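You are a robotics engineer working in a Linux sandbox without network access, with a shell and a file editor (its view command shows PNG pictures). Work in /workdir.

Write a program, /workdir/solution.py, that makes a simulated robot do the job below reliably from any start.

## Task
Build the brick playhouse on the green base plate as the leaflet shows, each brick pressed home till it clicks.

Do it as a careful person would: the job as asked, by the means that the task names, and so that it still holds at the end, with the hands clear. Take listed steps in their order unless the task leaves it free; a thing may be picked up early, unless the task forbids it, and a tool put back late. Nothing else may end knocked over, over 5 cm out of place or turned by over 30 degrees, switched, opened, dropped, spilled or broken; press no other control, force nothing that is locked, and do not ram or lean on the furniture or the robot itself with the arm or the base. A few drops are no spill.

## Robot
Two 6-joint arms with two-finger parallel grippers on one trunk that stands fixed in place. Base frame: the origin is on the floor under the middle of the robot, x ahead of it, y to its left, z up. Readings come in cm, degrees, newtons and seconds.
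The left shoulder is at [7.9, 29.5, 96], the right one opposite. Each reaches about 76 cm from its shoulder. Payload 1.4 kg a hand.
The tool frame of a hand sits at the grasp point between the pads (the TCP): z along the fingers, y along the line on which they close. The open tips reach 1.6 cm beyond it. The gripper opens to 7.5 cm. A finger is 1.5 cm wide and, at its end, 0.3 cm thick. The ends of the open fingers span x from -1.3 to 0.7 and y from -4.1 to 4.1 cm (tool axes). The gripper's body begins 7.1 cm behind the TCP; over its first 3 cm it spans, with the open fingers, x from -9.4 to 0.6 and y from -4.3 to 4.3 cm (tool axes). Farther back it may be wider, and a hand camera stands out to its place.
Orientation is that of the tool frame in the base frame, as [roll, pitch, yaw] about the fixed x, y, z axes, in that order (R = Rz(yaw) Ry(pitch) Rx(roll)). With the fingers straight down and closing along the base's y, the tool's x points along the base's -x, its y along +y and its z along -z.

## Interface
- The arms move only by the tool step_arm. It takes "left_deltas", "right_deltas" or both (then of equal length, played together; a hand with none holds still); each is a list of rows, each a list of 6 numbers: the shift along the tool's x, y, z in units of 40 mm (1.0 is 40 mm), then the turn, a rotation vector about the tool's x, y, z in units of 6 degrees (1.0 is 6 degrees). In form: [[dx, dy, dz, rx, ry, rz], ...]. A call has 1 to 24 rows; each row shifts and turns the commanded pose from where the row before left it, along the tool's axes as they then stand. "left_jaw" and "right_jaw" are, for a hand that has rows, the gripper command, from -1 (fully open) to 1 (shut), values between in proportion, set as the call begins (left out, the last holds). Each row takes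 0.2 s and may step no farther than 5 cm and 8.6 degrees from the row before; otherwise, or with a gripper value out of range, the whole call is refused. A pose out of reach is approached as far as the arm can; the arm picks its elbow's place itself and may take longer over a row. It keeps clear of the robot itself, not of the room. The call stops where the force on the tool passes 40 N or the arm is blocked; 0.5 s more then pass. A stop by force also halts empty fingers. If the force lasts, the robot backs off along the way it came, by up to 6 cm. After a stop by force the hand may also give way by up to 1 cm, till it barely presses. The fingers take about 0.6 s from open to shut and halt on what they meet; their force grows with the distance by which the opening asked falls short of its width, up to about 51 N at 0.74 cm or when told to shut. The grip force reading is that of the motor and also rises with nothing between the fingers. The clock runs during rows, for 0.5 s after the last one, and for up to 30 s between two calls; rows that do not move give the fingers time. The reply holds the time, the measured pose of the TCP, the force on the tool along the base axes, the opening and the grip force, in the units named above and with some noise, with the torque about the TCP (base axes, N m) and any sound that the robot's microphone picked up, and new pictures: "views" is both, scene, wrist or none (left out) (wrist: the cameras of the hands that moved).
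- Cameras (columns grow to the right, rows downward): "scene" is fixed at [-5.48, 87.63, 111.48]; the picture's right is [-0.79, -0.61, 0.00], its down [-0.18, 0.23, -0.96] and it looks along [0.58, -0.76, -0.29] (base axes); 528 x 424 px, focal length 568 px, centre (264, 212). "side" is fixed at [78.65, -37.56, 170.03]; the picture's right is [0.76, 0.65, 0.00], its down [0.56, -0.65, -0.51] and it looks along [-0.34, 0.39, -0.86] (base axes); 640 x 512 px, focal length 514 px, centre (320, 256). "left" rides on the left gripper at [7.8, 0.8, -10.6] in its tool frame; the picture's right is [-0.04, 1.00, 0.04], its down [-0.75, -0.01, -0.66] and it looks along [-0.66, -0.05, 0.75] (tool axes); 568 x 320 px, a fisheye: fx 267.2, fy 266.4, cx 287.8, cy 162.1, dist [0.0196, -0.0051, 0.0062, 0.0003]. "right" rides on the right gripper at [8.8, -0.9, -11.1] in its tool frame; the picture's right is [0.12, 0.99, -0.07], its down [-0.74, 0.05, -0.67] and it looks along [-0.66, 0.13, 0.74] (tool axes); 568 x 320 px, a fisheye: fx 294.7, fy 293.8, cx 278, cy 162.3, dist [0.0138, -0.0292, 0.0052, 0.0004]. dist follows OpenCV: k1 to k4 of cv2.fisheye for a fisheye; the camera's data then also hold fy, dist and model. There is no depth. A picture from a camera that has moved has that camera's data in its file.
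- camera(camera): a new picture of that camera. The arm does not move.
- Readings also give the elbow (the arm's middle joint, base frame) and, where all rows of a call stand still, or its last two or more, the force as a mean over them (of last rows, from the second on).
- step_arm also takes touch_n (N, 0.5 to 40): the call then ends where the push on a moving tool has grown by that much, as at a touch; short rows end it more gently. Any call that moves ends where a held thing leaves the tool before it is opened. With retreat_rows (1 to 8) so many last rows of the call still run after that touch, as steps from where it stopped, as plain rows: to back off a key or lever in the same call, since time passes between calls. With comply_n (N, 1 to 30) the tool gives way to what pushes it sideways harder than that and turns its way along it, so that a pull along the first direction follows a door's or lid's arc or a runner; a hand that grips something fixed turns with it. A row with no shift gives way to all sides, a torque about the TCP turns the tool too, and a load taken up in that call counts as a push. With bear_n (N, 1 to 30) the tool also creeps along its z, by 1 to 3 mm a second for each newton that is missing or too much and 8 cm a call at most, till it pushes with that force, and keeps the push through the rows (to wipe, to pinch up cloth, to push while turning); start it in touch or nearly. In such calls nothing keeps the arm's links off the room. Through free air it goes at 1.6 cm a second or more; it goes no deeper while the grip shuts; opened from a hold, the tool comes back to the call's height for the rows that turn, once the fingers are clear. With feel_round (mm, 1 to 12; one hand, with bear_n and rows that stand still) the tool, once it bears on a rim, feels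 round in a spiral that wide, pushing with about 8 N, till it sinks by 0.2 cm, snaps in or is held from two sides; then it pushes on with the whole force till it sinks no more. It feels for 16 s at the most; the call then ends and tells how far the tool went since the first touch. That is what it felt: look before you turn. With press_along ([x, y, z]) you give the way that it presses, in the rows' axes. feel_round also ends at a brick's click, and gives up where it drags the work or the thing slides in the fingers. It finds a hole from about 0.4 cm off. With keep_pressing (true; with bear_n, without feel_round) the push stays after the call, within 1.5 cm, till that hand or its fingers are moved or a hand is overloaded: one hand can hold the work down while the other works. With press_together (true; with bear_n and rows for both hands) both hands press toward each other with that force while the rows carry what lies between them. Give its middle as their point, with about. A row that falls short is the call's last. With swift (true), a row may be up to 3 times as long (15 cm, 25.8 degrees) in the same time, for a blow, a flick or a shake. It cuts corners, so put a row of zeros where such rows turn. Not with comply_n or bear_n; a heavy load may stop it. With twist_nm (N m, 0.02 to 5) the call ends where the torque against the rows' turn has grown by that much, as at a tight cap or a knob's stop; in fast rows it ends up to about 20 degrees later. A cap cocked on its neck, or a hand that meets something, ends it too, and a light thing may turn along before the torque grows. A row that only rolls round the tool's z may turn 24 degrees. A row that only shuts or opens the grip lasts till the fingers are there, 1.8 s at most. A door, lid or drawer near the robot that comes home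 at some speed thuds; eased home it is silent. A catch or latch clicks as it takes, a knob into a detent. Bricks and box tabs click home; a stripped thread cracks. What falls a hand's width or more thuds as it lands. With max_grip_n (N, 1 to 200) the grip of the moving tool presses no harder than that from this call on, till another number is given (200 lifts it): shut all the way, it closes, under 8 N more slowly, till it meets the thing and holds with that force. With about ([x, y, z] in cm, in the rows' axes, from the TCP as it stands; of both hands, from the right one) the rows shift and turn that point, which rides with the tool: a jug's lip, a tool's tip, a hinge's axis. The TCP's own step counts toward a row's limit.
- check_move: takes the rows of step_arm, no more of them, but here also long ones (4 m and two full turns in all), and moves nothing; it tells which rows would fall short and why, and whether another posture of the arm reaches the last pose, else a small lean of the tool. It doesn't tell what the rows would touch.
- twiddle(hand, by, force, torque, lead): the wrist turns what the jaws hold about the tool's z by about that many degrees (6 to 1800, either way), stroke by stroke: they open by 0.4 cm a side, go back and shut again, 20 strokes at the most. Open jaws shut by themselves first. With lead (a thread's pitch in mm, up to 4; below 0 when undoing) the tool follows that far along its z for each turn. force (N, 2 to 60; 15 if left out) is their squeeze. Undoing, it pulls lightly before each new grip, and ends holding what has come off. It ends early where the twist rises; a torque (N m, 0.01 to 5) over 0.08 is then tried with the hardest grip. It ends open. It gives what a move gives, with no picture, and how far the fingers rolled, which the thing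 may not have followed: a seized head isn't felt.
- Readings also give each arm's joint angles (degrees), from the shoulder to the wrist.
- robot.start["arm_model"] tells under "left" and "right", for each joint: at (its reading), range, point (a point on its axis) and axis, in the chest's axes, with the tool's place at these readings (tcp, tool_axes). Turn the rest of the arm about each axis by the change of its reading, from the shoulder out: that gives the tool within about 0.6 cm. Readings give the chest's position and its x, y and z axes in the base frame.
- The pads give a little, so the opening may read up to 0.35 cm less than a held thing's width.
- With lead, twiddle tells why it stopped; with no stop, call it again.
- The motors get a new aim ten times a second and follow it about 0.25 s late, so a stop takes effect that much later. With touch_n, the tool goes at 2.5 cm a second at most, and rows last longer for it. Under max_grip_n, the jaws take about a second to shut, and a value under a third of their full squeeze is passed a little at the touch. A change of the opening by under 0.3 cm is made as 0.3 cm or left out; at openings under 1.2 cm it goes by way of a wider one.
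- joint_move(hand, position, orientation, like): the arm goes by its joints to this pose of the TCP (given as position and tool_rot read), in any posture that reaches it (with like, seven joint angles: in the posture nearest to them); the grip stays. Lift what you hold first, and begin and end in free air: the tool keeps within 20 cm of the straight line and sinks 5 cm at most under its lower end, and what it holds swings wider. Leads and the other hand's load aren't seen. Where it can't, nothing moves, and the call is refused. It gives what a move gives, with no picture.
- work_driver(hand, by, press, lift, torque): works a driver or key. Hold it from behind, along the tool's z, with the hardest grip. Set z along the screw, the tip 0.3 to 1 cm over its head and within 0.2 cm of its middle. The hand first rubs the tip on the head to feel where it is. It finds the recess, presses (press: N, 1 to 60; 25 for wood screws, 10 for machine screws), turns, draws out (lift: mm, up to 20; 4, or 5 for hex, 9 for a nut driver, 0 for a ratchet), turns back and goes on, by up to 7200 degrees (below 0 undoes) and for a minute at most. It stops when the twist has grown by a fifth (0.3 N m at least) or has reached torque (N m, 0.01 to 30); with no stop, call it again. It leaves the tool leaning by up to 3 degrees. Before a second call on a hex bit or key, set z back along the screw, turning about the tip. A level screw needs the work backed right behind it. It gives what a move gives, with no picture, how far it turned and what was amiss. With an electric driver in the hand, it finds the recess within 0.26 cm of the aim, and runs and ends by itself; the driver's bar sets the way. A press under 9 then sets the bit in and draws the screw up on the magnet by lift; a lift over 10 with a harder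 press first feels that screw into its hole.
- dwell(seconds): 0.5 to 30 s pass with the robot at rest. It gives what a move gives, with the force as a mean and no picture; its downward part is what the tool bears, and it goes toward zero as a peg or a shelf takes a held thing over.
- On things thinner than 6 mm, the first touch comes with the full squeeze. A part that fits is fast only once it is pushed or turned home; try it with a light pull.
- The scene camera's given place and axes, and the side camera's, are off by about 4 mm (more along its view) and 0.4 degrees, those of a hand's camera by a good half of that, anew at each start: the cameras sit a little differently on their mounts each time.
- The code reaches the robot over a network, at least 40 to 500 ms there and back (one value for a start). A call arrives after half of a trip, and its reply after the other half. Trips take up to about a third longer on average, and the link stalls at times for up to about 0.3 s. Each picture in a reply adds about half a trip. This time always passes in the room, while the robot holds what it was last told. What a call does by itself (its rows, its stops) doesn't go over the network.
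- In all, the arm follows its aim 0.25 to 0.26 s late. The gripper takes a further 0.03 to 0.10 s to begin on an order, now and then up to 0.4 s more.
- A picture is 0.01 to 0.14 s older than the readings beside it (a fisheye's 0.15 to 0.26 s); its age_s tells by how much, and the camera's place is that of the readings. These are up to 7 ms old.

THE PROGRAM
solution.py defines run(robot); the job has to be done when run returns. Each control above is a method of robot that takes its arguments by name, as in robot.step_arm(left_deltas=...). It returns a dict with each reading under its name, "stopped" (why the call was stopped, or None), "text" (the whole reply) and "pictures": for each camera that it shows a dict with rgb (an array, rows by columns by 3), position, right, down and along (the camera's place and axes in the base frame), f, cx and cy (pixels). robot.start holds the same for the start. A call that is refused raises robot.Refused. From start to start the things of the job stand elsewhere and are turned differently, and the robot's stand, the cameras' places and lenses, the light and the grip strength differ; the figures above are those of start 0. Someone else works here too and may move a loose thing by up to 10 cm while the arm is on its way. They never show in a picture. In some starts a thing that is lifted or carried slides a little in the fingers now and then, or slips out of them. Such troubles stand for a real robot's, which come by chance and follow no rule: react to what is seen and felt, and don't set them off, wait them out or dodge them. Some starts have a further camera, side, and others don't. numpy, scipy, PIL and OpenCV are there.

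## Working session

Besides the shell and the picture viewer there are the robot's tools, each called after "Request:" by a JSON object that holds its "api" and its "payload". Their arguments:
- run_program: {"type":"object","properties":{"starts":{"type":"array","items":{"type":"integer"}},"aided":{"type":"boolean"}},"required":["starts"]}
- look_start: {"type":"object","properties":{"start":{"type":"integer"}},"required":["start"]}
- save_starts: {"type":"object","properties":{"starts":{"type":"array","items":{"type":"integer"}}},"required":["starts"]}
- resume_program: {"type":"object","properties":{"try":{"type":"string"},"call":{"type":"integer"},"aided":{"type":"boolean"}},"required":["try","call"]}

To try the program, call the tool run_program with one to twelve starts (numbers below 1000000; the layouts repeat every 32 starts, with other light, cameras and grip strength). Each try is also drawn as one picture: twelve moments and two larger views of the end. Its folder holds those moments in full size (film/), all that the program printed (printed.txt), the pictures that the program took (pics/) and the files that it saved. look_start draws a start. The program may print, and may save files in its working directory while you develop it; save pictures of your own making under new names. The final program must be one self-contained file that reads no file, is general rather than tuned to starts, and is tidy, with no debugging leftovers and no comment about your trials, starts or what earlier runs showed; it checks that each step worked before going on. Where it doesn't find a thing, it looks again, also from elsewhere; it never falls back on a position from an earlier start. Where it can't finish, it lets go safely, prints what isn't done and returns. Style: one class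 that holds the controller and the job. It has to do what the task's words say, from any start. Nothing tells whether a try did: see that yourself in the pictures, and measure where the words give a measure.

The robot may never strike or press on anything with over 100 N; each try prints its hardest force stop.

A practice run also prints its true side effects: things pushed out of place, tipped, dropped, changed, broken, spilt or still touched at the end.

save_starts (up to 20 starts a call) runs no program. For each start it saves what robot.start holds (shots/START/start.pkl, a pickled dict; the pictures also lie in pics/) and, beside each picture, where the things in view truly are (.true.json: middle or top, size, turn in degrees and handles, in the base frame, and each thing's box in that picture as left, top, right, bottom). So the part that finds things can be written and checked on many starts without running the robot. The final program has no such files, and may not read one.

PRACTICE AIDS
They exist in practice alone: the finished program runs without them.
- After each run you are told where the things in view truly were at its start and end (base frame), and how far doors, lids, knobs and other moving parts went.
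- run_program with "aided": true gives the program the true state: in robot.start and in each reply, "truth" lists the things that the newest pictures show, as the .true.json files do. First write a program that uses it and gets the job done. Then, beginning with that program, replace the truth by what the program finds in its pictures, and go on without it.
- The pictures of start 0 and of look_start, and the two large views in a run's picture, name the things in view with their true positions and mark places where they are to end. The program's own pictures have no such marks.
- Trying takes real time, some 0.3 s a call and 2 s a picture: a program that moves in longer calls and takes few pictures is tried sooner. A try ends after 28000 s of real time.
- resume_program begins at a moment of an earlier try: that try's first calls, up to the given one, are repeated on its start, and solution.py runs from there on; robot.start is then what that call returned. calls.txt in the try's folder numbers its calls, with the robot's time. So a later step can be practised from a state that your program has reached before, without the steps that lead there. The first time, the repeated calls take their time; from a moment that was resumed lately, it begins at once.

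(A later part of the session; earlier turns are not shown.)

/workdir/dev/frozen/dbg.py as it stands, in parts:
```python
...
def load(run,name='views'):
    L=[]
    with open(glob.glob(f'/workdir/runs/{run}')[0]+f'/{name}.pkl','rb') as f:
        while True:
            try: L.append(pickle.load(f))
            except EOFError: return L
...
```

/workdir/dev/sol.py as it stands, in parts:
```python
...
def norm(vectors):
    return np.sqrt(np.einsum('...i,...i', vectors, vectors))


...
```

```bash
cd /workdir/dev; cat dbg.py | head -70; cat > /tmp/t1.py <<'E'
from dbg import *
for v in load('033_start273','views'):
    if v['i'] in (44,50,51,52,53,54,58,59,60,61):
        T=v['reply'].get('truth',[])
        print(v['i'],v['call'],v['reply'].get('heard'),[(t['name'][:14],np.round(t['centre'],2).tolist()) for t in T if np.linalg.norm(np.array(t['centre'][:2])-(52,12))<9])
E
PYTHONPATH=. python /tmp/t1.py
```

```text
import sys,pickle,glob,json,time; sys.path.insert(0,'/workdir/dev')
from sol import *
import sol
np.set_printoptions(precision=2, suppress=True, linewidth=190)
NAMES={'green base plate':PLATE,'yellow two-by-three brick':YELLOW_2X3,'yellow one-by-two brick':YELLOW_1X2,'grey two-by-two building tile':TILE,'blue one-by-two brick':BLUE_1X2,'yellow one-by-six brick':YELLOW_1X6,'red round brick':ROUND,'white one-by-two window frame':WINDOW,'white three-by-six building plate':CEILING,'orange two-by-three sloped brick':SLOPE}
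def rd(r,h):
    T=shift(r[h+'_position']); T[:3,:3]=Rotation.from_euler('xyz',r[h+'_tool_rot'],degrees=True).as_matrix(); return T
def cam(c):
    T=shift(c['position']); T[:3,:3]=np.array([c['right'],c['down'],c['along']]).T; return T
def tpart(t):
    k=NAMES[t['name']]
    return Record(kind=k,pose=shift(*t['centre'][:2],t['foot_top_z'][0])@turn(Z,t['yaw']+(90 if k is YELLOW_2X3 else 0)),t=t)
def draw(view,parts,z=3,blockers=(),crop=None,label=True,mask=True):
    im=cv2.resize(view.lens['rgb'][...,::-1],None,fx=z,fy=z,interpolation=cv2.INTER_CUBIC)
    if mask:
        m=cv2.resize(view.open.view(np.uint8),None,fx=z,fy=z,interpolation=cv2.INTER_NEAREST)
        cv2.drawContours(im,cv2.findContours(m,cv2.RETR_LIST,cv2.CHAIN_APPROX_SIMPLE)[0],-1,(255,128,0),1)
    for p in parts:
        P,_,o,S=visible_features(view,p,[q for q in (*parts,*blockers) if q is not p])
        for u in project(view,np.vstack([P,S])): cv2.circle(im,tuple(np.rint(((u+.5)*z-.5)*8).astype(int)),6 if z>1.6 else 2,(255,0,255),-1,cv2.LINE_AA,3)
        if label and len(P):
            u=project(view,P); cv2.putText(im,p.kind.name.split()[1][:4]+(' %d'%(100*p.score) if hasattr(p,'score') else ''),(int(u[:,0].min()*z),int(u[:,1].max()*z+11)),0,.4,(0,255,0),1)
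    if crop is not None:
        x,y,w,h=[int(c*z) for c in crop]; im=cv2.copyMakeBorder(im,h,h,w,w,0); im=im[y+h:y+2*h,x+w:x+2*w]
        if im.shape[:2]!=(h,w): im=np.zeros((h,w,3),'u1')
    return np.ascontiguousarray(im)
def sheet(ims,cols,name='a'):
    ims=list(ims)
    while len(ims)%cols: ims.append(ims[0]*0)
    cv2.imwrite(f'/workdir/v/{name}.png',np.vstack([np.hstack(ims[i:i+cols]) for i in range(0,len(ims),cols)]))
def tag(im,s): return cv2.putText(im,str(s),(3,14),0,.45,(255,255,0),1)
def load(run,name='views'):
    L=[]
    with open(glob.glob(f'/workdir/runs/{run}')[0]+f'/{name}.pkl','rb') as f:
        while True:
            try: L.append(pickle.load(f))
            except EOFError: return L
def vw(l,st=None):
    st=st or l['before']; h=l['hand']; r=l['reply']; c=r['pictures'][h]; e=l.get('errors',st['errors'])[h]; m=st['mount'][h]
    T=true_pose(h,cam(c)@inv(m),e); v=make_view(c,T,m@nudge(e[7:13]),r[h+'_finger_gap']); v.hand=h; v.tool=T; v.i=l['i']; return v
BY={k.name:k for k in KINDS+[PLATE]}
def fat(P): return [Record(**dict(p,kind=BY[p['kind']])) for p in P]
def around(v,p,parts,z=3,w=90,**k):
    u=project(v,p); return draw(v,parts,z,crop=(u[0]-w/2,u[1]-w/2,w,w),**k)
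def builder(run,call):
    import wrap
    n=run.split('start')[1]; d=glob.glob(f'/workdir/runs/{run}')[0]
    C=[c for c in load(run,'calls') if c['n']<=call]
    b=wrap.make(sol)(Record(start=pickle.load(open('/workdir/shots/0/start.pkl','rb')),n=0)); b.restore(f'{d}/state{call}.pkl'); b.reply=dict(C[-1]['reply'],pictures={}); return b
def first(run,n):
    L=[]
    with open(f'/workdir/runs/{run}/views.pkl','rb') as f:
        for _ in range(n):
            try: L.append(pickle.load(f))
            except EOFError: break
    return LTraceback (most recent call last):
  File "/tmp/t1.py", line 1, in <module>
    from dbg import *
  File "/workdir/dev/dbg.py", line 2, in <module>
    from sol import *
  File "/workdir/dev/sol.py", line 10, in <module>
    import cv2
ModuleNotFoundError: No module named 'cv2'
```

```bash
cd /workdir/dev; echo $PYTHONPATH; cp /tmp/t1.py t1.py; python t1.py
```

```text
44 178 None [('green base pla', [52.7, 12.9, 76.0]), ('yellow two-by-', [54.7, 17.9, 77.3]), ('yellow one-by-', [56.5, 14.8, 77.3])]
50 206 None [('green base pla', [52.7, 12.9, 76.0]), ('yellow two-by-', [54.7, 17.9, 77.3]), ('yellow one-by-', [56.5, 14.8, 77.3]), ('yellow two-by-', [55.1, 11.0, 81.8])]
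51 209 None [('green base pla', [52.7, 12.9, 76.0]), ('yellow two-by-', [54.7, 17.9, 77.3]), ('yellow one-by-', [56.5, 14.8, 77.3]), ('yellow two-by-', [55.2, 11.5, 77.7])]
52 211 None [('green base pla', [52.6, 12.9, 76.1]), ('yellow two-by-', [54.7, 17.9, 77.3]), ('yellow one-by-', [56.5, 14.8, 77.3]), ('yellow two-by-', [55.2, 11.5, 77.3])]
53 215 None [('green base pla', [52.6, 13.0, 76.0]), ('yellow two-by-', [54.6, 17.9, 77.3]), ('yellow one-by-', [56.4, 14.9, 77.3]), ('yellow two-by-', [55.1, 11.6, 77.3])]
54 221 None [('green base pla', [52.6, 13.0, 76.0]), ('yellow two-by-', [54.6, 17.9, 77.3]), ('yellow one-by-', [56.4, 14.9, 77.3]), ('yellow two-by-', [55.1, 11.6, 77.3])]
58 245 None [('green base pla', [52.6, 13.0, 76.0]), ('yellow two-by-', [54.6, 17.9, 77.3]), ('yellow one-by-', [56.4, 14.9, 77.3]), ('yellow two-by-', [55.1, 11.6, 77.3])]
59 247 None [('green base pla', [52.6, 13.0, 76.0]), ('yellow two-by-', [54.6, 17.9, 77.3]), ('yellow one-by-', [56.4, 14.9, 77.3]), ('yellow two-by-', [55.1, 11.6, 77.3])]
60 259 None [('green base pla', [52.4, 13.1, 78.7]), ('yellow two-by-', [54.4, 18.0, 80.0]), ('yellow one-by-', [56.2, 15.0, 80.0]), ('yellow two-by-', [54.9, 11.6, 79.9])]
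61 261 None [('green base pla', [52.6, 12.8, 80.3]), ('yellow two-by-', [54.6, 17.8, 81.6]), ('yellow one-by-', [56.4, 14.7, 81.5]), ('yellow two-by-', [55.1, 11.4, 81.5])]
```

```bash
cd /workdir; cat runs/03[013]*/log.txt runs/02[4-6]*/log.txt | grep heard | sed 's/.*heard //' | sort | uniq -c | sort -rn; cat runs/03[013]*/log.txt | grep HOME | sed 's/.*HOME //' | tr -d "' " | sort | uniq -c | sort -rn; grep -h "has not clicked" -B8 runs/03[013]*/log.txt | grep -E "engaged|off |not clicked" | cut -c1-110
```

```text
    930 click
     59 pop
     31 click, pop
     12 click, pop, click
      6 click, pop, click, pop
      4 pop, click
      4 click, click
      2 pop, pop
      2 click, pop, pop
      1 thud, thud, thud, thud
      1 pop, thud, thud, thud, thud
      1 pop, click, pop, pop
      1 click, pop, click, pop, pop
      1 click, pop, click, pop, click
    320 [click]0
    156 [click]1
     32 [click,pop,click]1
     17 [click]2
     13 [click,pop,click]0
     10 [click,pop,click,pop,click]1
      9 [pop,click]1
      3 [click,pop,click,pop,pop,click]1
      3 [click,click]0
      2 [click,pop,click,pop,click,pop,click]1
      2 []5
      1 [pop,pop,click]1
      1 [pop,click]4
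      1 [click]3
      1 [click,pop,pop,click]1
      1 [click,pop,click]2
      1 [click,click,pop,click]1
[137|44]   engaged True [] slant 0
[141|45]   off 0.46 [-0.36 -0.2   0.31] right slant 0
[147|46]   off 0.45 [-0.32 -0.26  0.23] right slant 0
[153|47]   off 0.47 [-0.32 -0.26  0.25] right slant 0
step 3: the grey tile has not clicked; trying again
[176|58]   engaged True [] slant 0
[180|59]   off 0.13 [-0.08 -0.02  0.39] left slant 0
[185|60]   off 0.13 [-0.07 -0.02  0.38] left slant 0
[190|61]   off 0.10 [-0.13 -0.01  0.42] left slant 4
[195|62]   off 0.08 [-0.18  0.01  0.47] left slant 0
[201|63]   off 0.14 [-0.06 -0.04  0.34] left slant 0
[208|64]   off 0.12 [-0.11 -0.03  0.4 ] left slant 0
step 3: the blue 1x2 brick has not clicked; trying again
[478|162]   off 0.37 [ 0.16 -0.13  0.42] left slant 0
[483|163]   off 0.41 [ 0.21 -0.12  0.42] left slant 0
[487|164]   off 0.41 [ 0.2  -0.12  0.43] left slant 0
step 7: the orange slope has not clicked; trying again
[323|97]   engaged True [] slant 1
[327|98]   off inf None left slant 0
step 5: the white window has not clicked; trying again
[211|53]   engaged True ['click', 'pop'] slant 11
[215|54]   off 0.02 [ 0.02  0.01 -0.04] left slant 0
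[221|55]   off 0.03 [ 0.03  0.01 -0.04] left slant 0
[227|56]   off 0.03 [ 0.03  0.02 -0.05] left slant 0
[233|57]   off 0.02 [ 0.02  0.01 -0.02] left slant 0
[239|58]   off 0.03 [ 0.02  0.02 -0.04] left slant 0
[245|59]   off 0.03 [ 0.03  0.02 -0.04] left slant 0
step 2: the yellow 2x3 brick has not clicked; trying again
```

```bash
cd /workdir; cat > dev/tpop.py <<'E'
import glob,re,sys
for d in sorted(glob.glob('/workdir/runs/'+sys.argv[1])):
    try: T=open(d+'/log.txt').read()
    except OSError: continue
    out=[]
    for blk in re.split(r'(?m)^(?=\[\d+\|\d+\] ===)',T)[1:]:
        m=re.match(r'\[(\d+)\|(\d+)\] === (\d+)',blk)
        h=re.findall(r'HOME (\[.*\]) (\d)',blk); e=re.findall(r'engaged \w+ (\[.*\])',blk)
        if h:
            s=eval(h[-1][0]); f=lambda s:''.join(x[0] for x in s)
            if s.count('click')-s.count('pop')!=1: out.append(f"{m[3]}:{f(eval(e[-1]))}>{f(s)}/{h[-1][1]}")
            elif 'pop' in s: out.append(f'({m[3]})')
    print(d[-12:],*out)
E
python dev/tpop.py '03[013]*'
```

```text
030_start192
030_start195 (9) (10)
030_start197 (9) (14) 15:>ppc/1
030_start200
030_start201
030_start202 (4) (9) (10) 17:p>pc/1
030_start206 (0) (10) (14)
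030_start207 3:>/5 (5) (6) (10) (14) 17:cp>cpcppc/1
030_start211 (4) (9)
030_start216 5:>/5 (17)
030_start217 (0) (2)
030_start222 (2) (9) 16:p>pc/1 17:cp>cpcppc/1
031_start227 (0) (13) (17)
031_start228
031_start231 (6) (10)
031_start237 (0) (9)
031_start239 (5) 15:p>pc/1
031_start248 (4) 17:cp>cppc/1
031_start249 (4) (17)
031_start250 (6)
031_start259 (6) (10)
031_start271 (12) (14) 17:cc>cc/0
031_start280 (2) (10)
031_start281 (0) (5) (10) 17:pc>pc/1
033_start257 (14) 16:p>pc/1
033_start258 (10) (12)
033_start262 17:cpcpp>cpcppc/1
033_start263
033_start267 (5) (9) 16:pc>pc/1 17:cc>cc/0
033_start268 (9) 12:pc>pc/1 14:p>pc/4 15:cc>ccpc/1 16:cc>cc/0
033_start272 (5) (6) (10) (13) 17:p>pc/1
033_start273
033_start274 (6) (9) 16:>pc/1
033_start276 (4) (9) (16)
033_start282
033_start291 (5)
```

```bash
cd /workdir/dev; cat > t1.py <<'E'
from dbg import *
for v in load('033_start273','views'):
    if v['i'] in (51,52,53,58):
        T=v['reply'].get('truth',[])
        for t in T:
            if np.linalg.norm(np.array(t['centre'][:2])-(52,12))<9: print(v['i'],{k:w for k,w in t.items() if k not in('box','size','boxes')})
E
python t1.py | cut -c1-260; ./pv 033_start273:51,52 z=1.5 raw
```

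```text
51 {'name': 'green base plate', 'centre': [52.7, 12.9, 76.0], 'yaw': -86.0, 'tilt': 0, 'foot_top_z': [75.5, 76.6]}
51 {'name': 'yellow two-by-three brick', 'centre': [54.7, 17.9, 77.3], 'yaw': 4.0, 'tilt': 0, 'foot_top_z': [76.2, 78.5]}
51 {'name': 'yellow one-by-two brick', 'centre': [56.5, 14.8, 77.3], 'yaw': -86.0, 'tilt': 1, 'foot_top_z': [76.2, 78.5]}
51 {'name': 'yellow two-by-three brick', 'centre': [55.2, 11.5, 77.7], 'yaw': -176.0, 'tilt': 1, 'foot_top_z': [76.5, 78.9]}
52 {'name': 'green base plate', 'centre': [52.6, 12.9, 76.1], 'yaw': -86.0, 'tilt': 0, 'foot_top_z': [75.5, 76.6]}
52 {'name': 'yellow two-by-three brick', 'centre': [54.7, 17.9, 77.3], 'yaw': 4.0, 'tilt': 0, 'foot_top_z': [76.2, 78.5]}
52 {'name': 'yellow one-by-two brick', 'centre': [56.5, 14.8, 77.3], 'yaw': -86.0, 'tilt': 2, 'foot_top_z': [76.2, 78.5]}
52 {'name': 'yellow two-by-three brick', 'centre': [55.2, 11.5, 77.3], 'yaw': -176.0, 'tilt': 0, 'foot_top_z': [76.2, 78.5]}
53 {'name': 'green base plate', 'centre': [52.6, 13.0, 76.0], 'yaw': -86.0, 'tilt': 0, 'foot_top_z': [75.5, 76.6]}
53 {'name': 'yellow two-by-three brick', 'centre': [54.6, 17.9, 77.3], 'yaw': 4.0, 'tilt': 0, 'foot_top_z': [76.2, 78.5]}
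53 {'name': 'yellow one-by-two brick', 'centre': [56.4, 14.9, 77.3], 'yaw': -86.0, 'tilt': 2, 'foot_top_z': [76.2, 78.5]}
53 {'name': 'yellow two-by-three brick', 'centre': [55.1, 11.6, 77.3], 'yaw': -176.0, 'tilt': 0, 'foot_top_z': [76.2, 78.5]}
58 {'name': 'green base plate', 'centre': [52.6, 13.0, 76.0], 'yaw': -86.0, 'tilt': 0, 'foot_top_z': [75.5, 76.6]}
58 {'name': 'yellow two-by-three brick', 'centre': [54.6, 17.9, 77.3], 'yaw': 4.0, 'tilt': 0, 'foot_top_z': [76.2, 78.5]}
58 {'name': 'yellow one-by-two brick', 'centre': [56.4, 14.9, 77.3], 'yaw': -86.0, 'tilt': 2, 'foot_top_z': [76.2, 78.5]}
58 {'name': 'yellow two-by-three brick', 'centre': [55.1, 11.6, 77.3], 'yaw': -176.0, 'tilt': 0, 'foot_top_z': [76.2, 78.5]}
```

View /workdir/v/a.png

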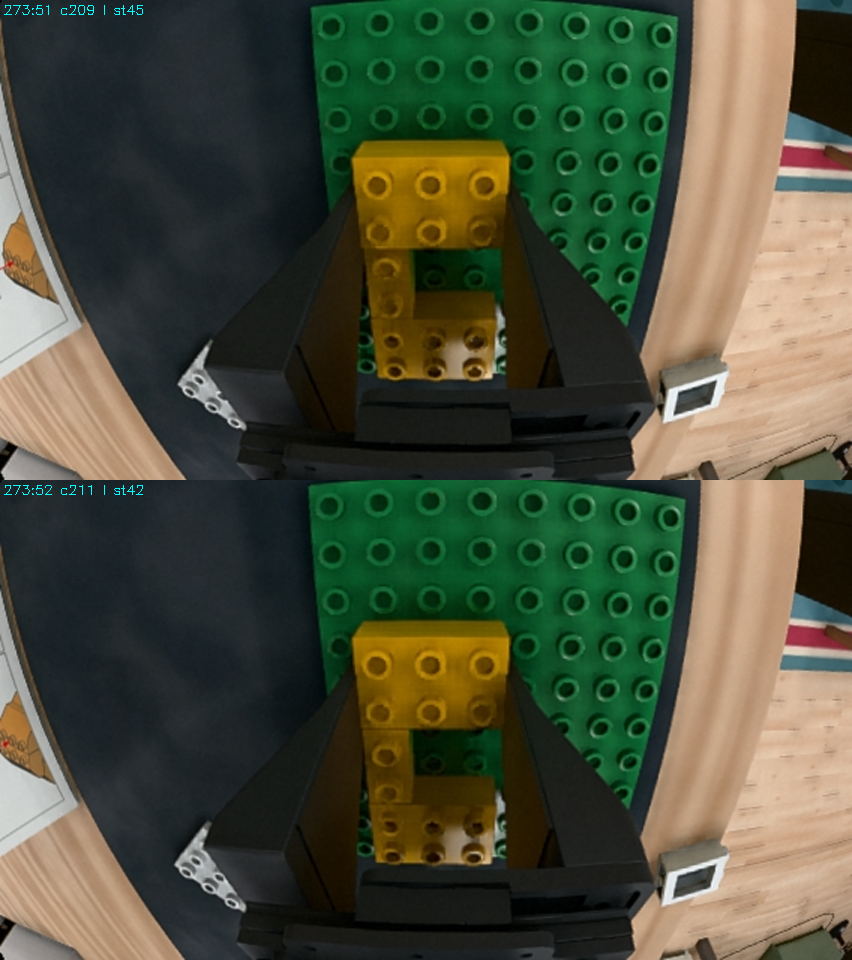

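```bash
cd /workdir/dev; cat > tpop2.py <<'E'
from dbg import *
for d in sorted(glob.glob('/workdir/runs/'+sys.argv[1])):
    T=open(d+'/log.txt').read()
    if 'END built 18' not in T: continue
    bal=0; marks=[]
    for blk in re.split(r'(?m)^(?=\[\d+\|\d+\] ===)',T)[1:]:
        m=re.match(r'\[(\d+)\|(\d+)\] === (\d+)',blk); h=re.findall(r'HOME (\[.*\]) (\d)',blk)
        if h:
            s=eval(h[-1][0]); x=s.count('click')-s.count('pop')-1; bal+=x
            if x: marks.append(f'{m[3]}:{x:+d}')
    v=load(d.split('/')[-1])[-1]; tr=v['reply'].get('truth',[]); z0=[t for t in tr if 'base' in t['name']][0]['foot_top_z'][0]
    print(d[-12:],bal,marks,[(t['name'].split()[0][:3]+t['name'].split()[-1][:2],t['tilt'],round(t['foot_top_z'][0]-z0,1),round(t['foot_top_z'][1]-z0,1)) for t in tr if t['tilt']>0 or 'slope' in t['name']])
E
python tpop2.py '03[013]*' | tr -d "'"
```

```text
030_start192 0 [] [(orabr, 0, 7.0, 9.4), (orabr, 0, 9.0, 11.3)]
030_start197 -2 [15:-2] [(orabr, 0, 9.0, 11.3), (orabr, 0, 7.0, 9.4)]
030_start200 0 [] [(orabr, 0, 9.0, 11.4), (orabr, 0, 7.1, 9.4)]
030_start201 0 [] [(blubr, 1, 0.7, 3.0), (blubr, 1, 0.7, 3.0), (orabr, 0, 9.0, 11.3), (orabr, 0, 9.0, 11.3)]
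030_start202 -1 [17:-1] [(blubr, 1, 0.7, 3.0), (orabr, 0, 9.0, 11.3), (orabr, 0, 9.0, 11.3)]
030_start206 0 [] [(orabr, 0, 7.0, 9.4), (orabr, 0, 8.9, 11.3)]
030_start207 -2 [3:-1, 17:-1] [(greti, 8, 0.8, 1.9), (orabr, 0, 8.9, 11.3), (orabr, 0, 7.0, 9.3)]
030_start211 0 [] [(orabr, 0, 7.1, 9.4), (orabr, 0, 9.0, 11.3)]
030_start216 -1 [5:-1] [(blubr, 1, 0.6, 3.0), (orabr, 0, 9.0, 11.3), (orabr, 0, 7.0, 9.4)]
030_start222 -2 [16:-1, 17:-1] [(blubr, 1, 0.7, 3.0), (orabr, 0, 9.0, 11.3), (orabr, 0, 9.0, 11.4)]
031_start227 0 [] [(blubr, 1, 0.6, 3.0), (orabr, 0, 7.0, 9.4), (orabr, 0, 9.0, 11.3)]
031_start228 0 [] [(orabr, 0, 9.0, 11.3), (orabr, 0, 9.0, 11.3)]
031_start237 0 [] [(redbr, 1, 0.7, 3.1), (orabr, 0, 7.1, 9.4), (orabr, 0, 9.0, 11.4)]
031_start239 -1 [15:-1] [(blubr, 1, 0.6, 3.0), (orabr, 0, 7.0, 9.3), (orabr, 0, 8.9, 11.3)]
031_start248 -1 [17:-1] [(blubr, 1, 0.6, 3.0), (orabr, 0, 9.0, 11.3), (orabr, 0, 7.1, 9.4)]
031_start249 0 [] [(orabr, 0, 8.9, 11.3), (orabr, 0, 7.0, 9.4)]
031_start271 1 [17:+1] [(orabr, 0, 8.9, 11.3), (orabr, 0, 7.0, 9.4)]
031_start280 0 [] [(blubr, 1, 0.6, 3.0), (blubr, 1, 0.6, 3.0), (orabr, 0, 9.0, 11.3), (orabr, 0, 7.0, 9.4)]
031_start281 -1 [17:-1] [(blubr, 1, 0.6, 3.0), (orabr, 0, 8.9, 11.3), (orabr, 0, 7.0, 9.3)]
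033_start257 -1 [16:-1] [(blubr, 1, 0.7, 3.1), (blubr, 1, 0.7, 3.1), (orabr, 0, 7.1, 9.4), (orabr, 0, 9.0, 11.4)]
033_start258 0 [] [(orabr, 0, 7.0, 9.4), (orabr, 0, 7.0, 9.4)]
033_start262 -1 [17:-1] [(blubr, 1, 0.6, 3.0), (orabr, 0, 8.9, 11.3), (orabr, 0, 7.0, 9.4)]
033_start267 0 [16:-1, 17:+1] [(redbr, 1, 0.6, 3.0), (orabr, 0, 7.1, 9.4), (orabr, 0, 9.0, 11.3)]
033_start268 0 [12:-1, 14:-1, 15:+1, 16:+1] [(orabr, 0, 7.1, 9.4), (orabr, 0, 7.1, 9.4)]
033_start272 -1 [17:-1] [(blubr, 1, 0.6, 3.0), (orabr, 0, 8.9, 11.3), (orabr, 0, 7.0, 9.4)]
033_start274 -1 [16:-1] [(blubr, 1, 0.6, 3.0), (orabr, 0, 7.0, 9.4), (orabr, 0, 8.9, 11.3)]
033_start276 0 [] [(blubr, 1, 0.7, 3.0), (orabr, 0, 9.0, 11.3), (orabr, 0, 9.0, 11.3)]
```

```bash
cd /workdir; cat dev/src/l_look.py
```

```text
    # ------------------------------------------------------------ looking

    def picture(self, hand, loaded=False):
        """The last call's picture, or else a new one. Where it shows the plate, that tells of the arm's errors."""
        if hand not in self.reply['pictures']:
            self.play(hand, [], pause=1, views='wrist')
        view = make_view(self.reply['pictures'][hand], self.tool(hand),
                         self.mount[hand] @ nudge(self.errors[hand][7:]), self.gap(hand))
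        view.hand, view.reading = hand, self.camera_reading(hand) @ inv(self.mount[hand])
        self.locate(view)
        pose, view.plate_studs = self.track_plate(view)
        if self.plate is None and not view.plate_studs:
            return view
        view.plate = inv(view.pose) @ (pose if view.plate_studs else self.plate)
        if view.plate_studs >= 25 and not loaded:
            self.sightings.append(Record(hand=hand, reading=view.reading, mount=self.mount[hand], plate=view.plate,
                                         touches=self.touches))
            del self.sightings[25:-25]
            self.errors = arm_errors(self.sightings, self.errors)
            self.locate(view)
        pose = view.pose @ view.plate
        detail, central = detail_at(view, pose[:3, 3]), unit(view.plate[:3, 3])[2] > 0.85
        doubt = 5 if detail < 6 else 0 if detail > 8 and central else 2
        if view.plate_studs and (self.mat is None or norm((pose - self.plate)[:2, 3]) > doubt):
            self.plate = shift(pose[:3, 3]) @ turn(Z, heading(pose[:3, 0]))
            if self.mat:
                self.mat.pose[2, 3] += (pose[2, 3] - self.mat.pose[2, 3]) / (4 if self.palette else 2)
        return view

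    def locate(self, view):
        errors = self.errors[view.hand]
        view.tool = true_pose(view.hand, view.reading, errors)
        view.pose = view.tool @ self.mount[view.hand] @ nudge(errors[7:])

    def track_plate(self, view):
        """The plate's pose in a picture, and the number of its studs that were seen."""
        known = sum(sighting.hand == view.hand for sighting in self.sightings) >= 3
        spread = (0.6, 0.6, 0.4, 1, 1, 3) if known else (2, 2, 2, 4, 4, 5)
        if self.plate is None:
            return search_plate(view, shift(45, 0, SHOULDER[view.hand][2] - 21), [], spread, [])
        blockers, enough = self.loose + self.carried() + standing(self.plate, self.unpressed)[1:], 6 if self.built else 12
        pose, studs = fit_plate(view, self.plate, self.plate, self.built, spread, blockers, 0.55)
        if studs < enough and self.built and norm((view.tool - self.plate)[:2, 3]) < 8.5:
            guesses = shift(np.vstack([0 * Z, ring(0.7, 0, 6)])) @ self.plate
            pose, studs = fit_house(view, guesses, self.built, blockers, (0.5, 0.3))
        if studs >= enough:
            return pose, studs
        on_mat = up(self.mat.pose[2, 3] - self.plate[2, 3] if self.mat else 0) @ self.plate
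        pose, studs = search_plate(view, on_mat, self.built, spread, blockers)
        return pose, studs * (studs >= 20)

    def look_at(self, point, distance, yaw=0, hand=None):
        """Takes a picture of a point from about that far, with the hand turned by about yaw."""
        hand = hand or ('left' if point[1] > 0 else 'right')
        pitches, rolls, yaws, stretch = grid(range(-20, 61, 10), (-20, 0, 20), range(-105, 106, 15),
                                             (0.85, 1, 1.15, 1.3, 1.5, 1.8, 2.2)).T
        poses = (turn(Z, heading(point - SHOULDER[hand])) @ turn(Y, -pitches) @ turn(X, rolls)
                 @ turn(Z, yaws) @ FINGERS_DOWN)
        cameras = poses @ self.mount[hand] @ turn(X, 15)
        poses = shift(point - cameras[:, :3, 3] - cameras[:, :3, 2] * (distance * stretch)[:, None]) @ poses
        cost = (3 * np.abs(stretch - 1) + ((180 - lean(cameras)) / 35) ** 2 + np.abs(yaws - yaw) / 40
                + np.hypot(pitches, 2 * rolls) / 60 + 4 * behind(BEAM, (poses @ self.mount[hand])[:, :3, 3], point, 2))
        usable = np.flatnonzero(slack(hand, reading_for(hand, poses, self.errors[hand], 1)) > 2)
        room = self.clearance(apply(poses[usable], hand_points(4, 2)))
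        height = poses[usable, 2, 3] - self.mat.pose[2, 3]
        usable = usable[(room.min(axis=1) > 2.5) & (height > (6 if self.palette else 10))]
        if not len(usable):
            raise RuntimeError(f'the {hand} hand cannot look there')
        self.travel(hand, poses[usable[cost[usable].argmin()]], self.open_gap(hand))
        return self.picture(hand)

    def find_plate(self):
        """Looks over the table from above the robot's edge of it till the plate is seen."""
        for (x, y, z, pitch), hand in itertools.product(
                ((30, 12, 98, 0), (34, 0, 96, 15), (34, 30, 96, 10), (24, 5, 98, -15), (44, 15, 96, 20)), SIDE):
            self.travel(hand, shift(x, y * SIDE[hand], z) @ turn(Y, -pitch) @ FINGERS_DOWN, self.open_gap(hand))
            view = self.picture(hand)
            if view.plate_studs >= 20:
                self.plate_lost = False
                return view
        raise LookupError('the base plate is not to be seen')

    def survey(self):
        """Learns the arms' errors from the plate, then maps the mat and the bricks on and round it."""
        views = [self.find_plate()]
        self.mat = Record(pose=shift(self.plate[:3, 3]), half=np.array([7, 70]))
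        for hand in (views[0].hand, OTHER[views[0].hand]):
            for distance, yaw in ((28, 0), (22, 75), (20, 0), (22, -75), (30, -30), (25, 40), (33, 10), (25, -50)):
                if sum(sighting.hand == hand for sighting in self.sightings) < 5:
                    views.append(self.look_at(self.plate[:3, 3], distance, yaw, hand))
        side = SIDE[views[-1].hand]
        for x, y in ((-0.8, 0.35), (-0.8, 0.9), (0.4, 0.85), (-0.8, -0.35), (-0.8, -0.9), (0.4, -0.85)):
            self.map_mat(views)
            views.append(self.look_at((self.mat.pose @ shift(*(self.mat.half * (x, y * side)), 0))[:3, 3], 27))
        self.map_mat(views)
        (depth, width), step = self.mat.half, 2.0
        self.area = apply(self.mat.pose, grid(np.arange(-depth - 5, depth, step), np.arange(-width - 12, width + 12, step), [1]))
        self.searched = np.zeros(len(self.area))
        self.palette = {hand: palette_of([view for view in views if view.hand == hand], self.mat) for hand in SIDE}
        for view in views[::-1]:
            self.scan(view)
        for _ in range(10):
            if all(len(self.sure(kind)) >= self.needed().count(kind.name) for kind in KINDS):
                break
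            self.look_further(KINDS)
        return True

    def map_mat(self, views):
        for view in views:
            self.locate(view)
        self.mat = mat_in(views, up(self.mat.pose[2, 3] - self.plate[2, 3]) @ self.plate)

    def needed(self):
        return [place.kind.name for place in HOUSE[len(self.built):]]

    def sure(self, kind, least=SURE):
        """The loose bricks of a kind that fit their pictures best, as many as are needed at the most."""
        parts = [part for part in self.loose if part.kind is kind and part.score > least]
        return sorted(parts, key=lambda part: -part.score)[:self.needed().count(kind.name)]

    def scan(self, view):
        """Brings the list of loose bricks up to date from a picture."""
        kinds, house = [kind for kind in KINDS if kind.name in self.needed()], standing(view.pose @ view.plate, self.built)
        self.loose = find_bricks(view, self.palette[view.hand], self.mat, house, self.carried(), self.loose, kinds)
        self.searched += np.minimum(detail_at(view, self.area) / 11, 1) ** 5 * in_sight(view, self.area, house[1:])

    def look_further(self, kinds):
        """Takes one more look: at a doubtful brick like those kinds, or else where least has been seen."""
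        colours = {kind.colour for kind in kinds}
        doubtful = [part for part in self.loose if part.kind.colour in colours and not any(
            part is other for other in self.sure(part.kind))]
        if not any(self.look_closer(part) for part in sorted(doubtful, key=lambda part: -part.score)):
            closeness = np.exp(-0.5 * (norm(self.area - self.area[:, None]) / 4) ** 2)
            least = (closeness @ np.sqrt(self.searched) / closeness.sum(axis=1)).argmin()
            self.searched += 0.3 * closeness[least]
            self.scan(self.look_at(self.area[least], 24, next(self.yaws)))

    def look_closer(self, part):
        """Takes a close look at a part, unless it has had two. Tells whether it did."""
        point = middle_of(part)
        looks = sum(norm(point - other) < 3 for other in self.doubts)
        if looks < 2:
            self.doubts.append(point)
            part.detail = 0
            self.scan(self.look_at(point, 20, (0, 60)[looks]))
        return looks < 2

    def miss(self, point):
        """Notes that a brick is no longer at a point, so that the search begins again round it."""
        self.searched = np.minimum(self.searched + 0.5, (norm(self.area - point) / 22) ** 3)
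        self.doubts = []

    def find(self, kind):
        """The loose bricks of a kind, after a search if any are missing."""
        for looks in range(30):
            likely = self.sure(kind, max(SURE - 0.03 * looks, 0.55))
            if len(likely) >= (self.needed().count(kind.name) if looks < 3 else 1):
                return likely
            self.look_further([kind])
        raise LookupError(f'no {kind.name} is to be found')
```

```bash
cd /workdir; cat dev/src/m_plan.py dev/src/n_hands.py
```

```text
    # ------------------------------------------------------------ planning

    def costs(self, hand, poses):
        """What speaks against each pose of a hand; also, that something has gone wrong there before."""
        failures = sum(alike(attempt.pose, poses) for attempt in self.failed if attempt.hand == hand)
        return hand_costs(hand, self.errors[hand], self.mat, poses) + REGRIP * failures

    def seat_costs(self, hand, place, plate, grips, widths):
        """For each grip, the cost of pressing the part home with it, and the way round that goes with that."""
        turns = turn(Z, np.arange(0, 360, 360 / place.kind.symmetry))
        poses = (plate @ place.pose @ turns)[:, None] @ grips
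        costs = (self.costs(hand, poses) + self.costs(hand, up(3) @ poses)) + NEVER * ~fit_to_press(place.kind, grips)
        costs += ((180 - lean(grips)) / 24) ** 4 + flat_view(grips, 0.15) * (1 + (place.kind is TILE))
        usable = costs < NEVER
        beside = [p for p in self.built if p.pose[2, 3] + p.kind.size[2] > place.pose[2, 3] + 0.1]
        room = elbow_room(self.mat, standing(plate, beside)[1:] + self.loose, poses[usable],
                          np.broadcast_to(widths, usable.shape)[usable])
        costs[usable] += tightness(room)
        return costs.min(axis=0), turns[costs.argmin(axis=0)]

    def free_spots(self, corners, leaving):
        """Poses on the mat where a part with these corners lies clear: some handy for either arm, some for both."""
        depth, width = self.mat.half - 2
        spots = apply(self.mat.pose, grid(np.arange(-depth, depth, 1.5), np.arange(-width, width, 1.5), [0]))
        left, right = (np.abs(norm((spots - SHOULDER[hand])[:, :2]) - 36) for hand in SIDE)
        parts = [part for part in self.house() + self.loose if part is not leaving]
        foot = grid(*(np.linspace(-half, half, int(half) + 3) for half in np.abs(corners).max(axis=0)[:2]), [0.5])
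        found = []
        for yaw in range(0, 180, 20):
            points, chosen = spots[:, None] + apply(turn(Z, yaw), foot), []
            room = np.min([part_clearance(parts, points, 6), part_clearance(self.keep_free, points, 7.5) - 1.5,
                           -3 * off_mat(self.mat, points)], axis=(0, 2))
            cramped = sum(norm(spots - pose[:3, 3]) < 2.5 for pose in self.cramped if round(heading(pose[:3, 0])) % 180 == yaw)
            for away in (left, right, np.maximum(left, right)) * 3:
                cost = (away / 10) ** 2 + 6 * np.exp(-room / 1.5) + 20 * cramped + NEVER * (room < 0.9)
                cost += 3 * sum(norm(spots - spot) < 4 for spot in chosen)
                if cost.min() < NEVER:
                    chosen.append(spots[cost.argmin()])
            found += [shift(spot) @ turn(Z, yaw + more) for spot in chosen for more in (0, 180)]
        if not found:
            raise RuntimeError('there is no free place on the mat')
        return np.array(found)

    def outlook(self, place, plate, part=None):
        """What is still to be paid on the way to a seat: from each grip, and from each place to put the part by."""
        kind, grips = place.kind, GRIPS[place.kind.name]
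        upright = lean((part or self.carried()[0]).pose) < 45
        downs = [-Z] if upright else [-Z] + [side * down for down in (X, Y) for side in (1, -1)
                                             if kind.shape != 'slope' or side * down[0] >= 0]
        rests = np.array([resting(kind, down) for down in downs])
        tips, tipping = set_down(kind, rests, grips.poses)
        rest, grip = np.nonzero(tipping < NEVER)
        spots = self.free_spots(np.vstack(apply(rests, kind.body.corners)), part)[:, None]
        putting, taking, direct = {}, {}, {}
        for hand in SIDE:
            costs = np.full((len(spots), *tipping.shape), NEVER)
            costs[:, rest, grip] = self.costs(hand, spots @ (rests[rest] @ tips[rest, grip] @ grips.poses[grip]))
            putting[hand] = costs + tipping
            taking[hand] = costs + NEVER * tipping + grips.costs + flat_view(rests[:, None] @ grips.poses)
            direct[hand] = self.seat_costs(hand, place, plate, grips.poses, grips.widths)[0]
        onward = direct
        for _ in range(5):
            from_stop = REGRIP + np.min([taking[hand] + onward[hand] for hand in SIDE], axis=(0, 3), initial=DEAD_END)
            by_stop = {hand: (putting[hand] + from_stop[..., None]).min(axis=(0, 1)) for hand in SIDE}
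            onward = {hand: np.minimum(direct[hand], by_stop[hand]) for hand in SIDE}
        return Record(onward=onward, by_stop=by_stop, spots=spots, rests=rests, from_stop=from_stop)

    def best_grip(self, part, onward=None, last=None):
        """The best way to pick a part up, given what each grip costs from there on; last is kept if nearly as good.

        Where no grip is in reach, the fingers may come at another slant, or at a skew and turn the part as they close.
        """
        grips, options = GRIPS[part.kind.name], []
        others = [other for other in self.house() + self.loose if other is not part]
        tips = apply(part.pose @ grips.poses, TIP * Z[None])[:, 0]
        for skew, pitch, hand in itertools.product((0, 20, -20, 40, -40), (0, 5.6), SIDE):
            if options and hand == 'left' and min(option.cost for option in options) < DEAD_END / 3 + (skew / 8) ** 2:
                break
            poses = shift(tips) @ turn(Z, skew) @ shift(-tips) @ part.pose @ grips.poses @ up(TIP) @ turn(Y, pitch) @ up(-TIP)
            spans = (grips.widths + 2 * abs(np.sin(np.radians(skew)))) / np.cos(np.radians(skew))
            costs = np.maximum(self.costs(hand, poses), self.costs(hand, up(3) @ poses)) + grips.costs + (skew / 8) ** 2
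            costs += NEVER * ((grips.widths == PINCH) & (skew != 0))
            costs += flat_view(poses) * (1 if part.level else 3) + (onward[hand] if onward else 0)
            room, usable = np.zeros(len(costs)), costs < NEVER
            room[usable] = elbow_room(ground_under(self.mat, part), others, poses[usable], spans[usable])
            costs += tightness(room) - (alike(last.pose, poses) if last and last.hand == hand else 0)
            index = costs.argmin()
            options.append(Record(hand=hand, cost=costs[index], width=grips.widths[index], span=spans[index],
                                  room=room[index], pose=poses[index] @ up(-self.longer.get(hand, 0))))
        return min(options, key=lambda option: option.cost)

    # ------------------------------------------------------------ picking up and putting down

    def see_again(self, part, hand):
        """The part as a new picture shows it."""
        view, point = self.picture(hand), middle_of(part)
        part.detail = 0
        self.scan(view)
        self.loose = [other for other in self.loose if other is not part]
        near = [other for other in self.loose if other.kind is part.kind and norm(middle_of(other) - point) < 3]
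        if not near:
            self.miss(point)
            raise RuntimeError(f'the {part.kind.name} is not where it was')
        return min(near, key=lambda other: norm(middle_of(other) - point))

    def hover(self, hand, pose, part, gap):
        """Goes to a pose over a part, or as far from it as the hand's camera needs to show all of the part."""
        back, higher, pitches = grid(sorted(range(-6, 9), key=abs), (0, 2, 4, 6), (0, 10, 20)).T
        poses = (shift(np.outer(back, unit(pose[:3, 0] * (1, 1, 0)))) @ up(higher + 0.2 * np.abs(back))
                 @ pose @ turn(Y, pitches))
        cameras, points = poses @ self.mount[hand], apply(part.pose, part.kind.edges[:, 0])
        seen = apply(inv(cameras), points)
        costs = np.hypot(back, 1.5 * higher) / 100 + pitches / 120
        costs += np.maximum((-seen[..., 1] / seen[..., 2]).max(axis=1) - 0.48, 0)
        costs += [behind(BEAM, points, eye, 0.2).mean() for eye in cameras[:, :3, 3]]
        room = self.clearance(apply(poses, hand_points(round(gap), 2))).min(axis=1)
        costs += 2 * ((self.costs(hand, poses) >= NEVER) | (room < np.clip(room[0], 0.6, 1.2)))
        self.travel(hand, poses[costs.argmin()], gap)

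    def pick_up(self, part, onward):
        """Hovers over a part, looks, and takes it once the picture agrees with the plan."""
        grip = None
        for looks in range(5):
            grip, last = self.best_grip(part, onward, grip), grip
            if grip.cost > NEVER / 2:
                raise RuntimeError(f'there is no way to grip the {part.kind.name}')
            hand, gap = grip.hand, opening(grip.span, np.clip(0.3 + grip.room, 0.7, 1.8))
            top = apply(part.pose, part.kind.hull.corners)[:, 2].max() - apply(grip.pose, FINGER_RIM)[:, 2].min()
            over, above = (shift(way_out(grip.pose) * (top + more)) @ grip.pose for more in (2.2, 0.6))
            self.attempt = grip
            if last and last.hand == hand and alike(last.pose, grip.pose):
                break
            self.hover(hand, over, part, gap)
            part = self.see_again(part, hand)
        else:
            raise RuntimeError(f'the pictures of the {part.kind.name} do not agree')
        self.follow(hand, [over, above], stride=1.2, gap=gap)
        if grip.span == PINCH:
            self.reach_between_studs(hand, grip.pose)
        else:
            self.settle(hand, above, 0.1, 0.4)
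            self.lower(hand, part, grip.pose)
        self.play(hand, [], gap=0, pause=3)
        if not grip.width - 0.58 < self.gap(hand) < grip.span + 0.3:
            self.let_go(hand, gap)
            raise RuntimeError(f'the fingers did not close on the {part.kind.name} as they should')
        self.loose = [other for other in self.loose if other is not part]
        self.held = Record(hand=hand, kind=part.kind, width=grip.width, doubt=0.15, score=0.8,
                           square=grip.span == grip.width and self.gap(hand) < grip.width,
                           pose=between_pads(part.kind, inv(self.tool(hand)) @ part.pose))
        self.rise(hand, 3)
        self.check_grip(self.picture(hand))

    def leading(self, hand, goal):
        """The aim for a short move to a goal: it keeps the lead that the present aim has on the reading."""
        joints = joints_for(hand, np.array([self.aim[hand], reading_for(hand, goal, self.errors[hand]), self.reading(hand)]))
        return true_pose(hand, tool_pose(hand, joints[0] + joints[1] - joints[2]), self.errors[hand])

    def lower(self, hand, part, goal):
        """Brings the open fingers down round a part; where height matters, they first feel for the ground.

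        To close on a brick's studs and hollow underside, they have to stay on the ground.
        """
        corners = apply(part.pose, part.kind.body.corners)[:, 2]
        spare = apply(goal @ up(self.longer.get(hand, 0)), FINGER_RIM)[:, 2].min() - np.sort(corners)[:4].mean()
        if not askew(part) and (spare < 0.3 or spare < 0.9 and part.level and hand not in self.longer):
            self.push(hand, up(-spare - 0.4) @ goal, TIP * Z, -3.5 * Z, stride=0.8, pause=1)
            early = self.tool(hand)[2, 3] - goal[2, 3] + spare
            if -0.9 < early < 0.55:
                goal = up(early) @ goal
                self.longer[hand] = self.longer.get(hand, 0) + early
            if spare < 0.3 and abs(goal[:3, 1] @ part.pose[:3, 2]) > 0.7:
                self.settle(hand, up(-spare - 0.1) @ goal, 0.3, 0.3)
                return
            self.follow(hand, [goal], stride=1)
        else:
            self.follow(hand, [self.leading(hand, goal)], stride=0.8)
        self.settle(hand, goal, 0.25, 0.08 if spare < 0.3 else 0.2)

    def reach_between_studs(self, hand, goal):
        self.settle(hand, up(0.9) @ goal, 0.07, 0.25)
        self.push(hand, self.leading(hand, goal), TIP * Z, np.outer((0, -3), Z), stride=0.4)

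    def rise(self, hand, height, **options):
        tool = self.tool(hand)
        goal = reading_for(hand, shift(height * way_out(tool)) @ tool, self.errors[hand])
        self.follow(hand, [true_pose(hand, raised(hand, goal, 0, 0), self.errors[hand])], stride=1.2, **options)

    def let_go(self, hand, gap):
        self.play(hand, [], gap=gap, pause=2)
        self.held = None
        self.rise(hand, 4.5)

    def check_grip(self, view):
        """Sees how the held part now sits between the fingers."""
        held = self.held
        if self.gap(held.hand) < held.width - 0.9:
            raise RuntimeError(f'the {held.kind.name} has slipped out')
        found = fit_held(view, held, self.palette[held.hand], standing(view.pose @ view.plate, self.built))
        if found.score > 0.45:
            held.pose, held.doubt = found.pose, 0.08
        held.score = max(found.score, 0.75)

    def held_grip(self):
        return (inv(self.held.pose) @ up(self.longer.get(self.held.hand, 0)))[None]

    def best_stop(self, place, plate):
        """The best place to put the held part down on its way to a seat, and what it costs from here on.

        An outlook leaves out what stands round a stop; where that spoils its best ones, a new outlook is made without them.
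        """
        for _ in range(5):
            outlook, cramped, best = self.outlook(place, plate), [], None
            tips, tipping = set_down(self.held.kind, outlook.rests, self.held_grip() @ up(-0.4))
            stops = outlook.spots @ outlook.rests
            poses = stops @ tips[:, 0] @ self.held_grip()
            costs = self.costs(self.held.hand, poses) + tipping[:, 0]
            hoped, ground = costs + outlook.from_stop, Record(pose=up(-0.4) @ self.mat.pose, half=self.mat.half)
            for index in zip(*np.unravel_index(np.argsort(hoped, axis=None)[:30], hoped.shape)):
                if best and hoped[index] > best.cost - 0.3:
                    break
                stop = Record(kind=self.held.kind, pose=stops[index], level=True, score=0.8, detail=0, tip=tips[index[1], 0])
                room = elbow_room(ground, self.house() + self.loose, poses[index][None], np.array([self.held.width + 1]))
                stop.cost = costs[index] + tightness(room[0]) + REGRIP
                if stop.cost < NEVER:
                    stop.cost += min(self.best_grip(stop, outlook.onward).cost, DEAD_END)
                cramped += [outlook.spots[index[0], 0]] * int(stop.cost > hoped[index] + REGRIP)
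                best = stop if not best or stop.cost < best.cost else best
            self.cramped += cramped
            if not cramped or best.cost < hoped.min() + REGRIP / 2:
                break
        return best

    def put_down(self, stop):
        """Sets the held part on the mat, by touch, and lets go."""
        held, pose = self.held, stop.pose @ stop.tip
        self.attempt = Record(hand=held.hand, pose=pose @ inv(held.pose))
        self.travel(held.hand, up(3) @ self.attempt.pose)
        view = self.picture(held.hand)
        self.check_grip(view)
        self.scan(view)
        if part_clearance(self.loose + self.house(), apply(pose, held.kind.edges[:, 0])).min() < 0:
            raise RuntimeError(f'something lies where the {held.kind.name} was to be put')
        self.push(held.hand, up(-0.3) @ pose @ inv(held.pose), TIP * Z, -2.5 * Z, stride=0.7, pause=1)
        self.follow(held.hand, [up(0.1) @ self.tool(held.hand)])
        self.loose.append(stop)
        self.let_go(held.hand, opening(held.width))

    def move_aside(self, part, site):
        """Puts a loose brick on a free place from which it can later be brought to the plate at its site."""
        place = next(place for place in HOUSE[::-1] if place.kind is part.kind)
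        self.pick_up(part, self.outlook(place, site, part).by_stop)
        self.put_by(site)

    def put_by(self, site):
        place = next(place for place in HOUSE[::-1] if place.kind is self.held.kind)
        self.put_down(self.best_stop(place, site))
```

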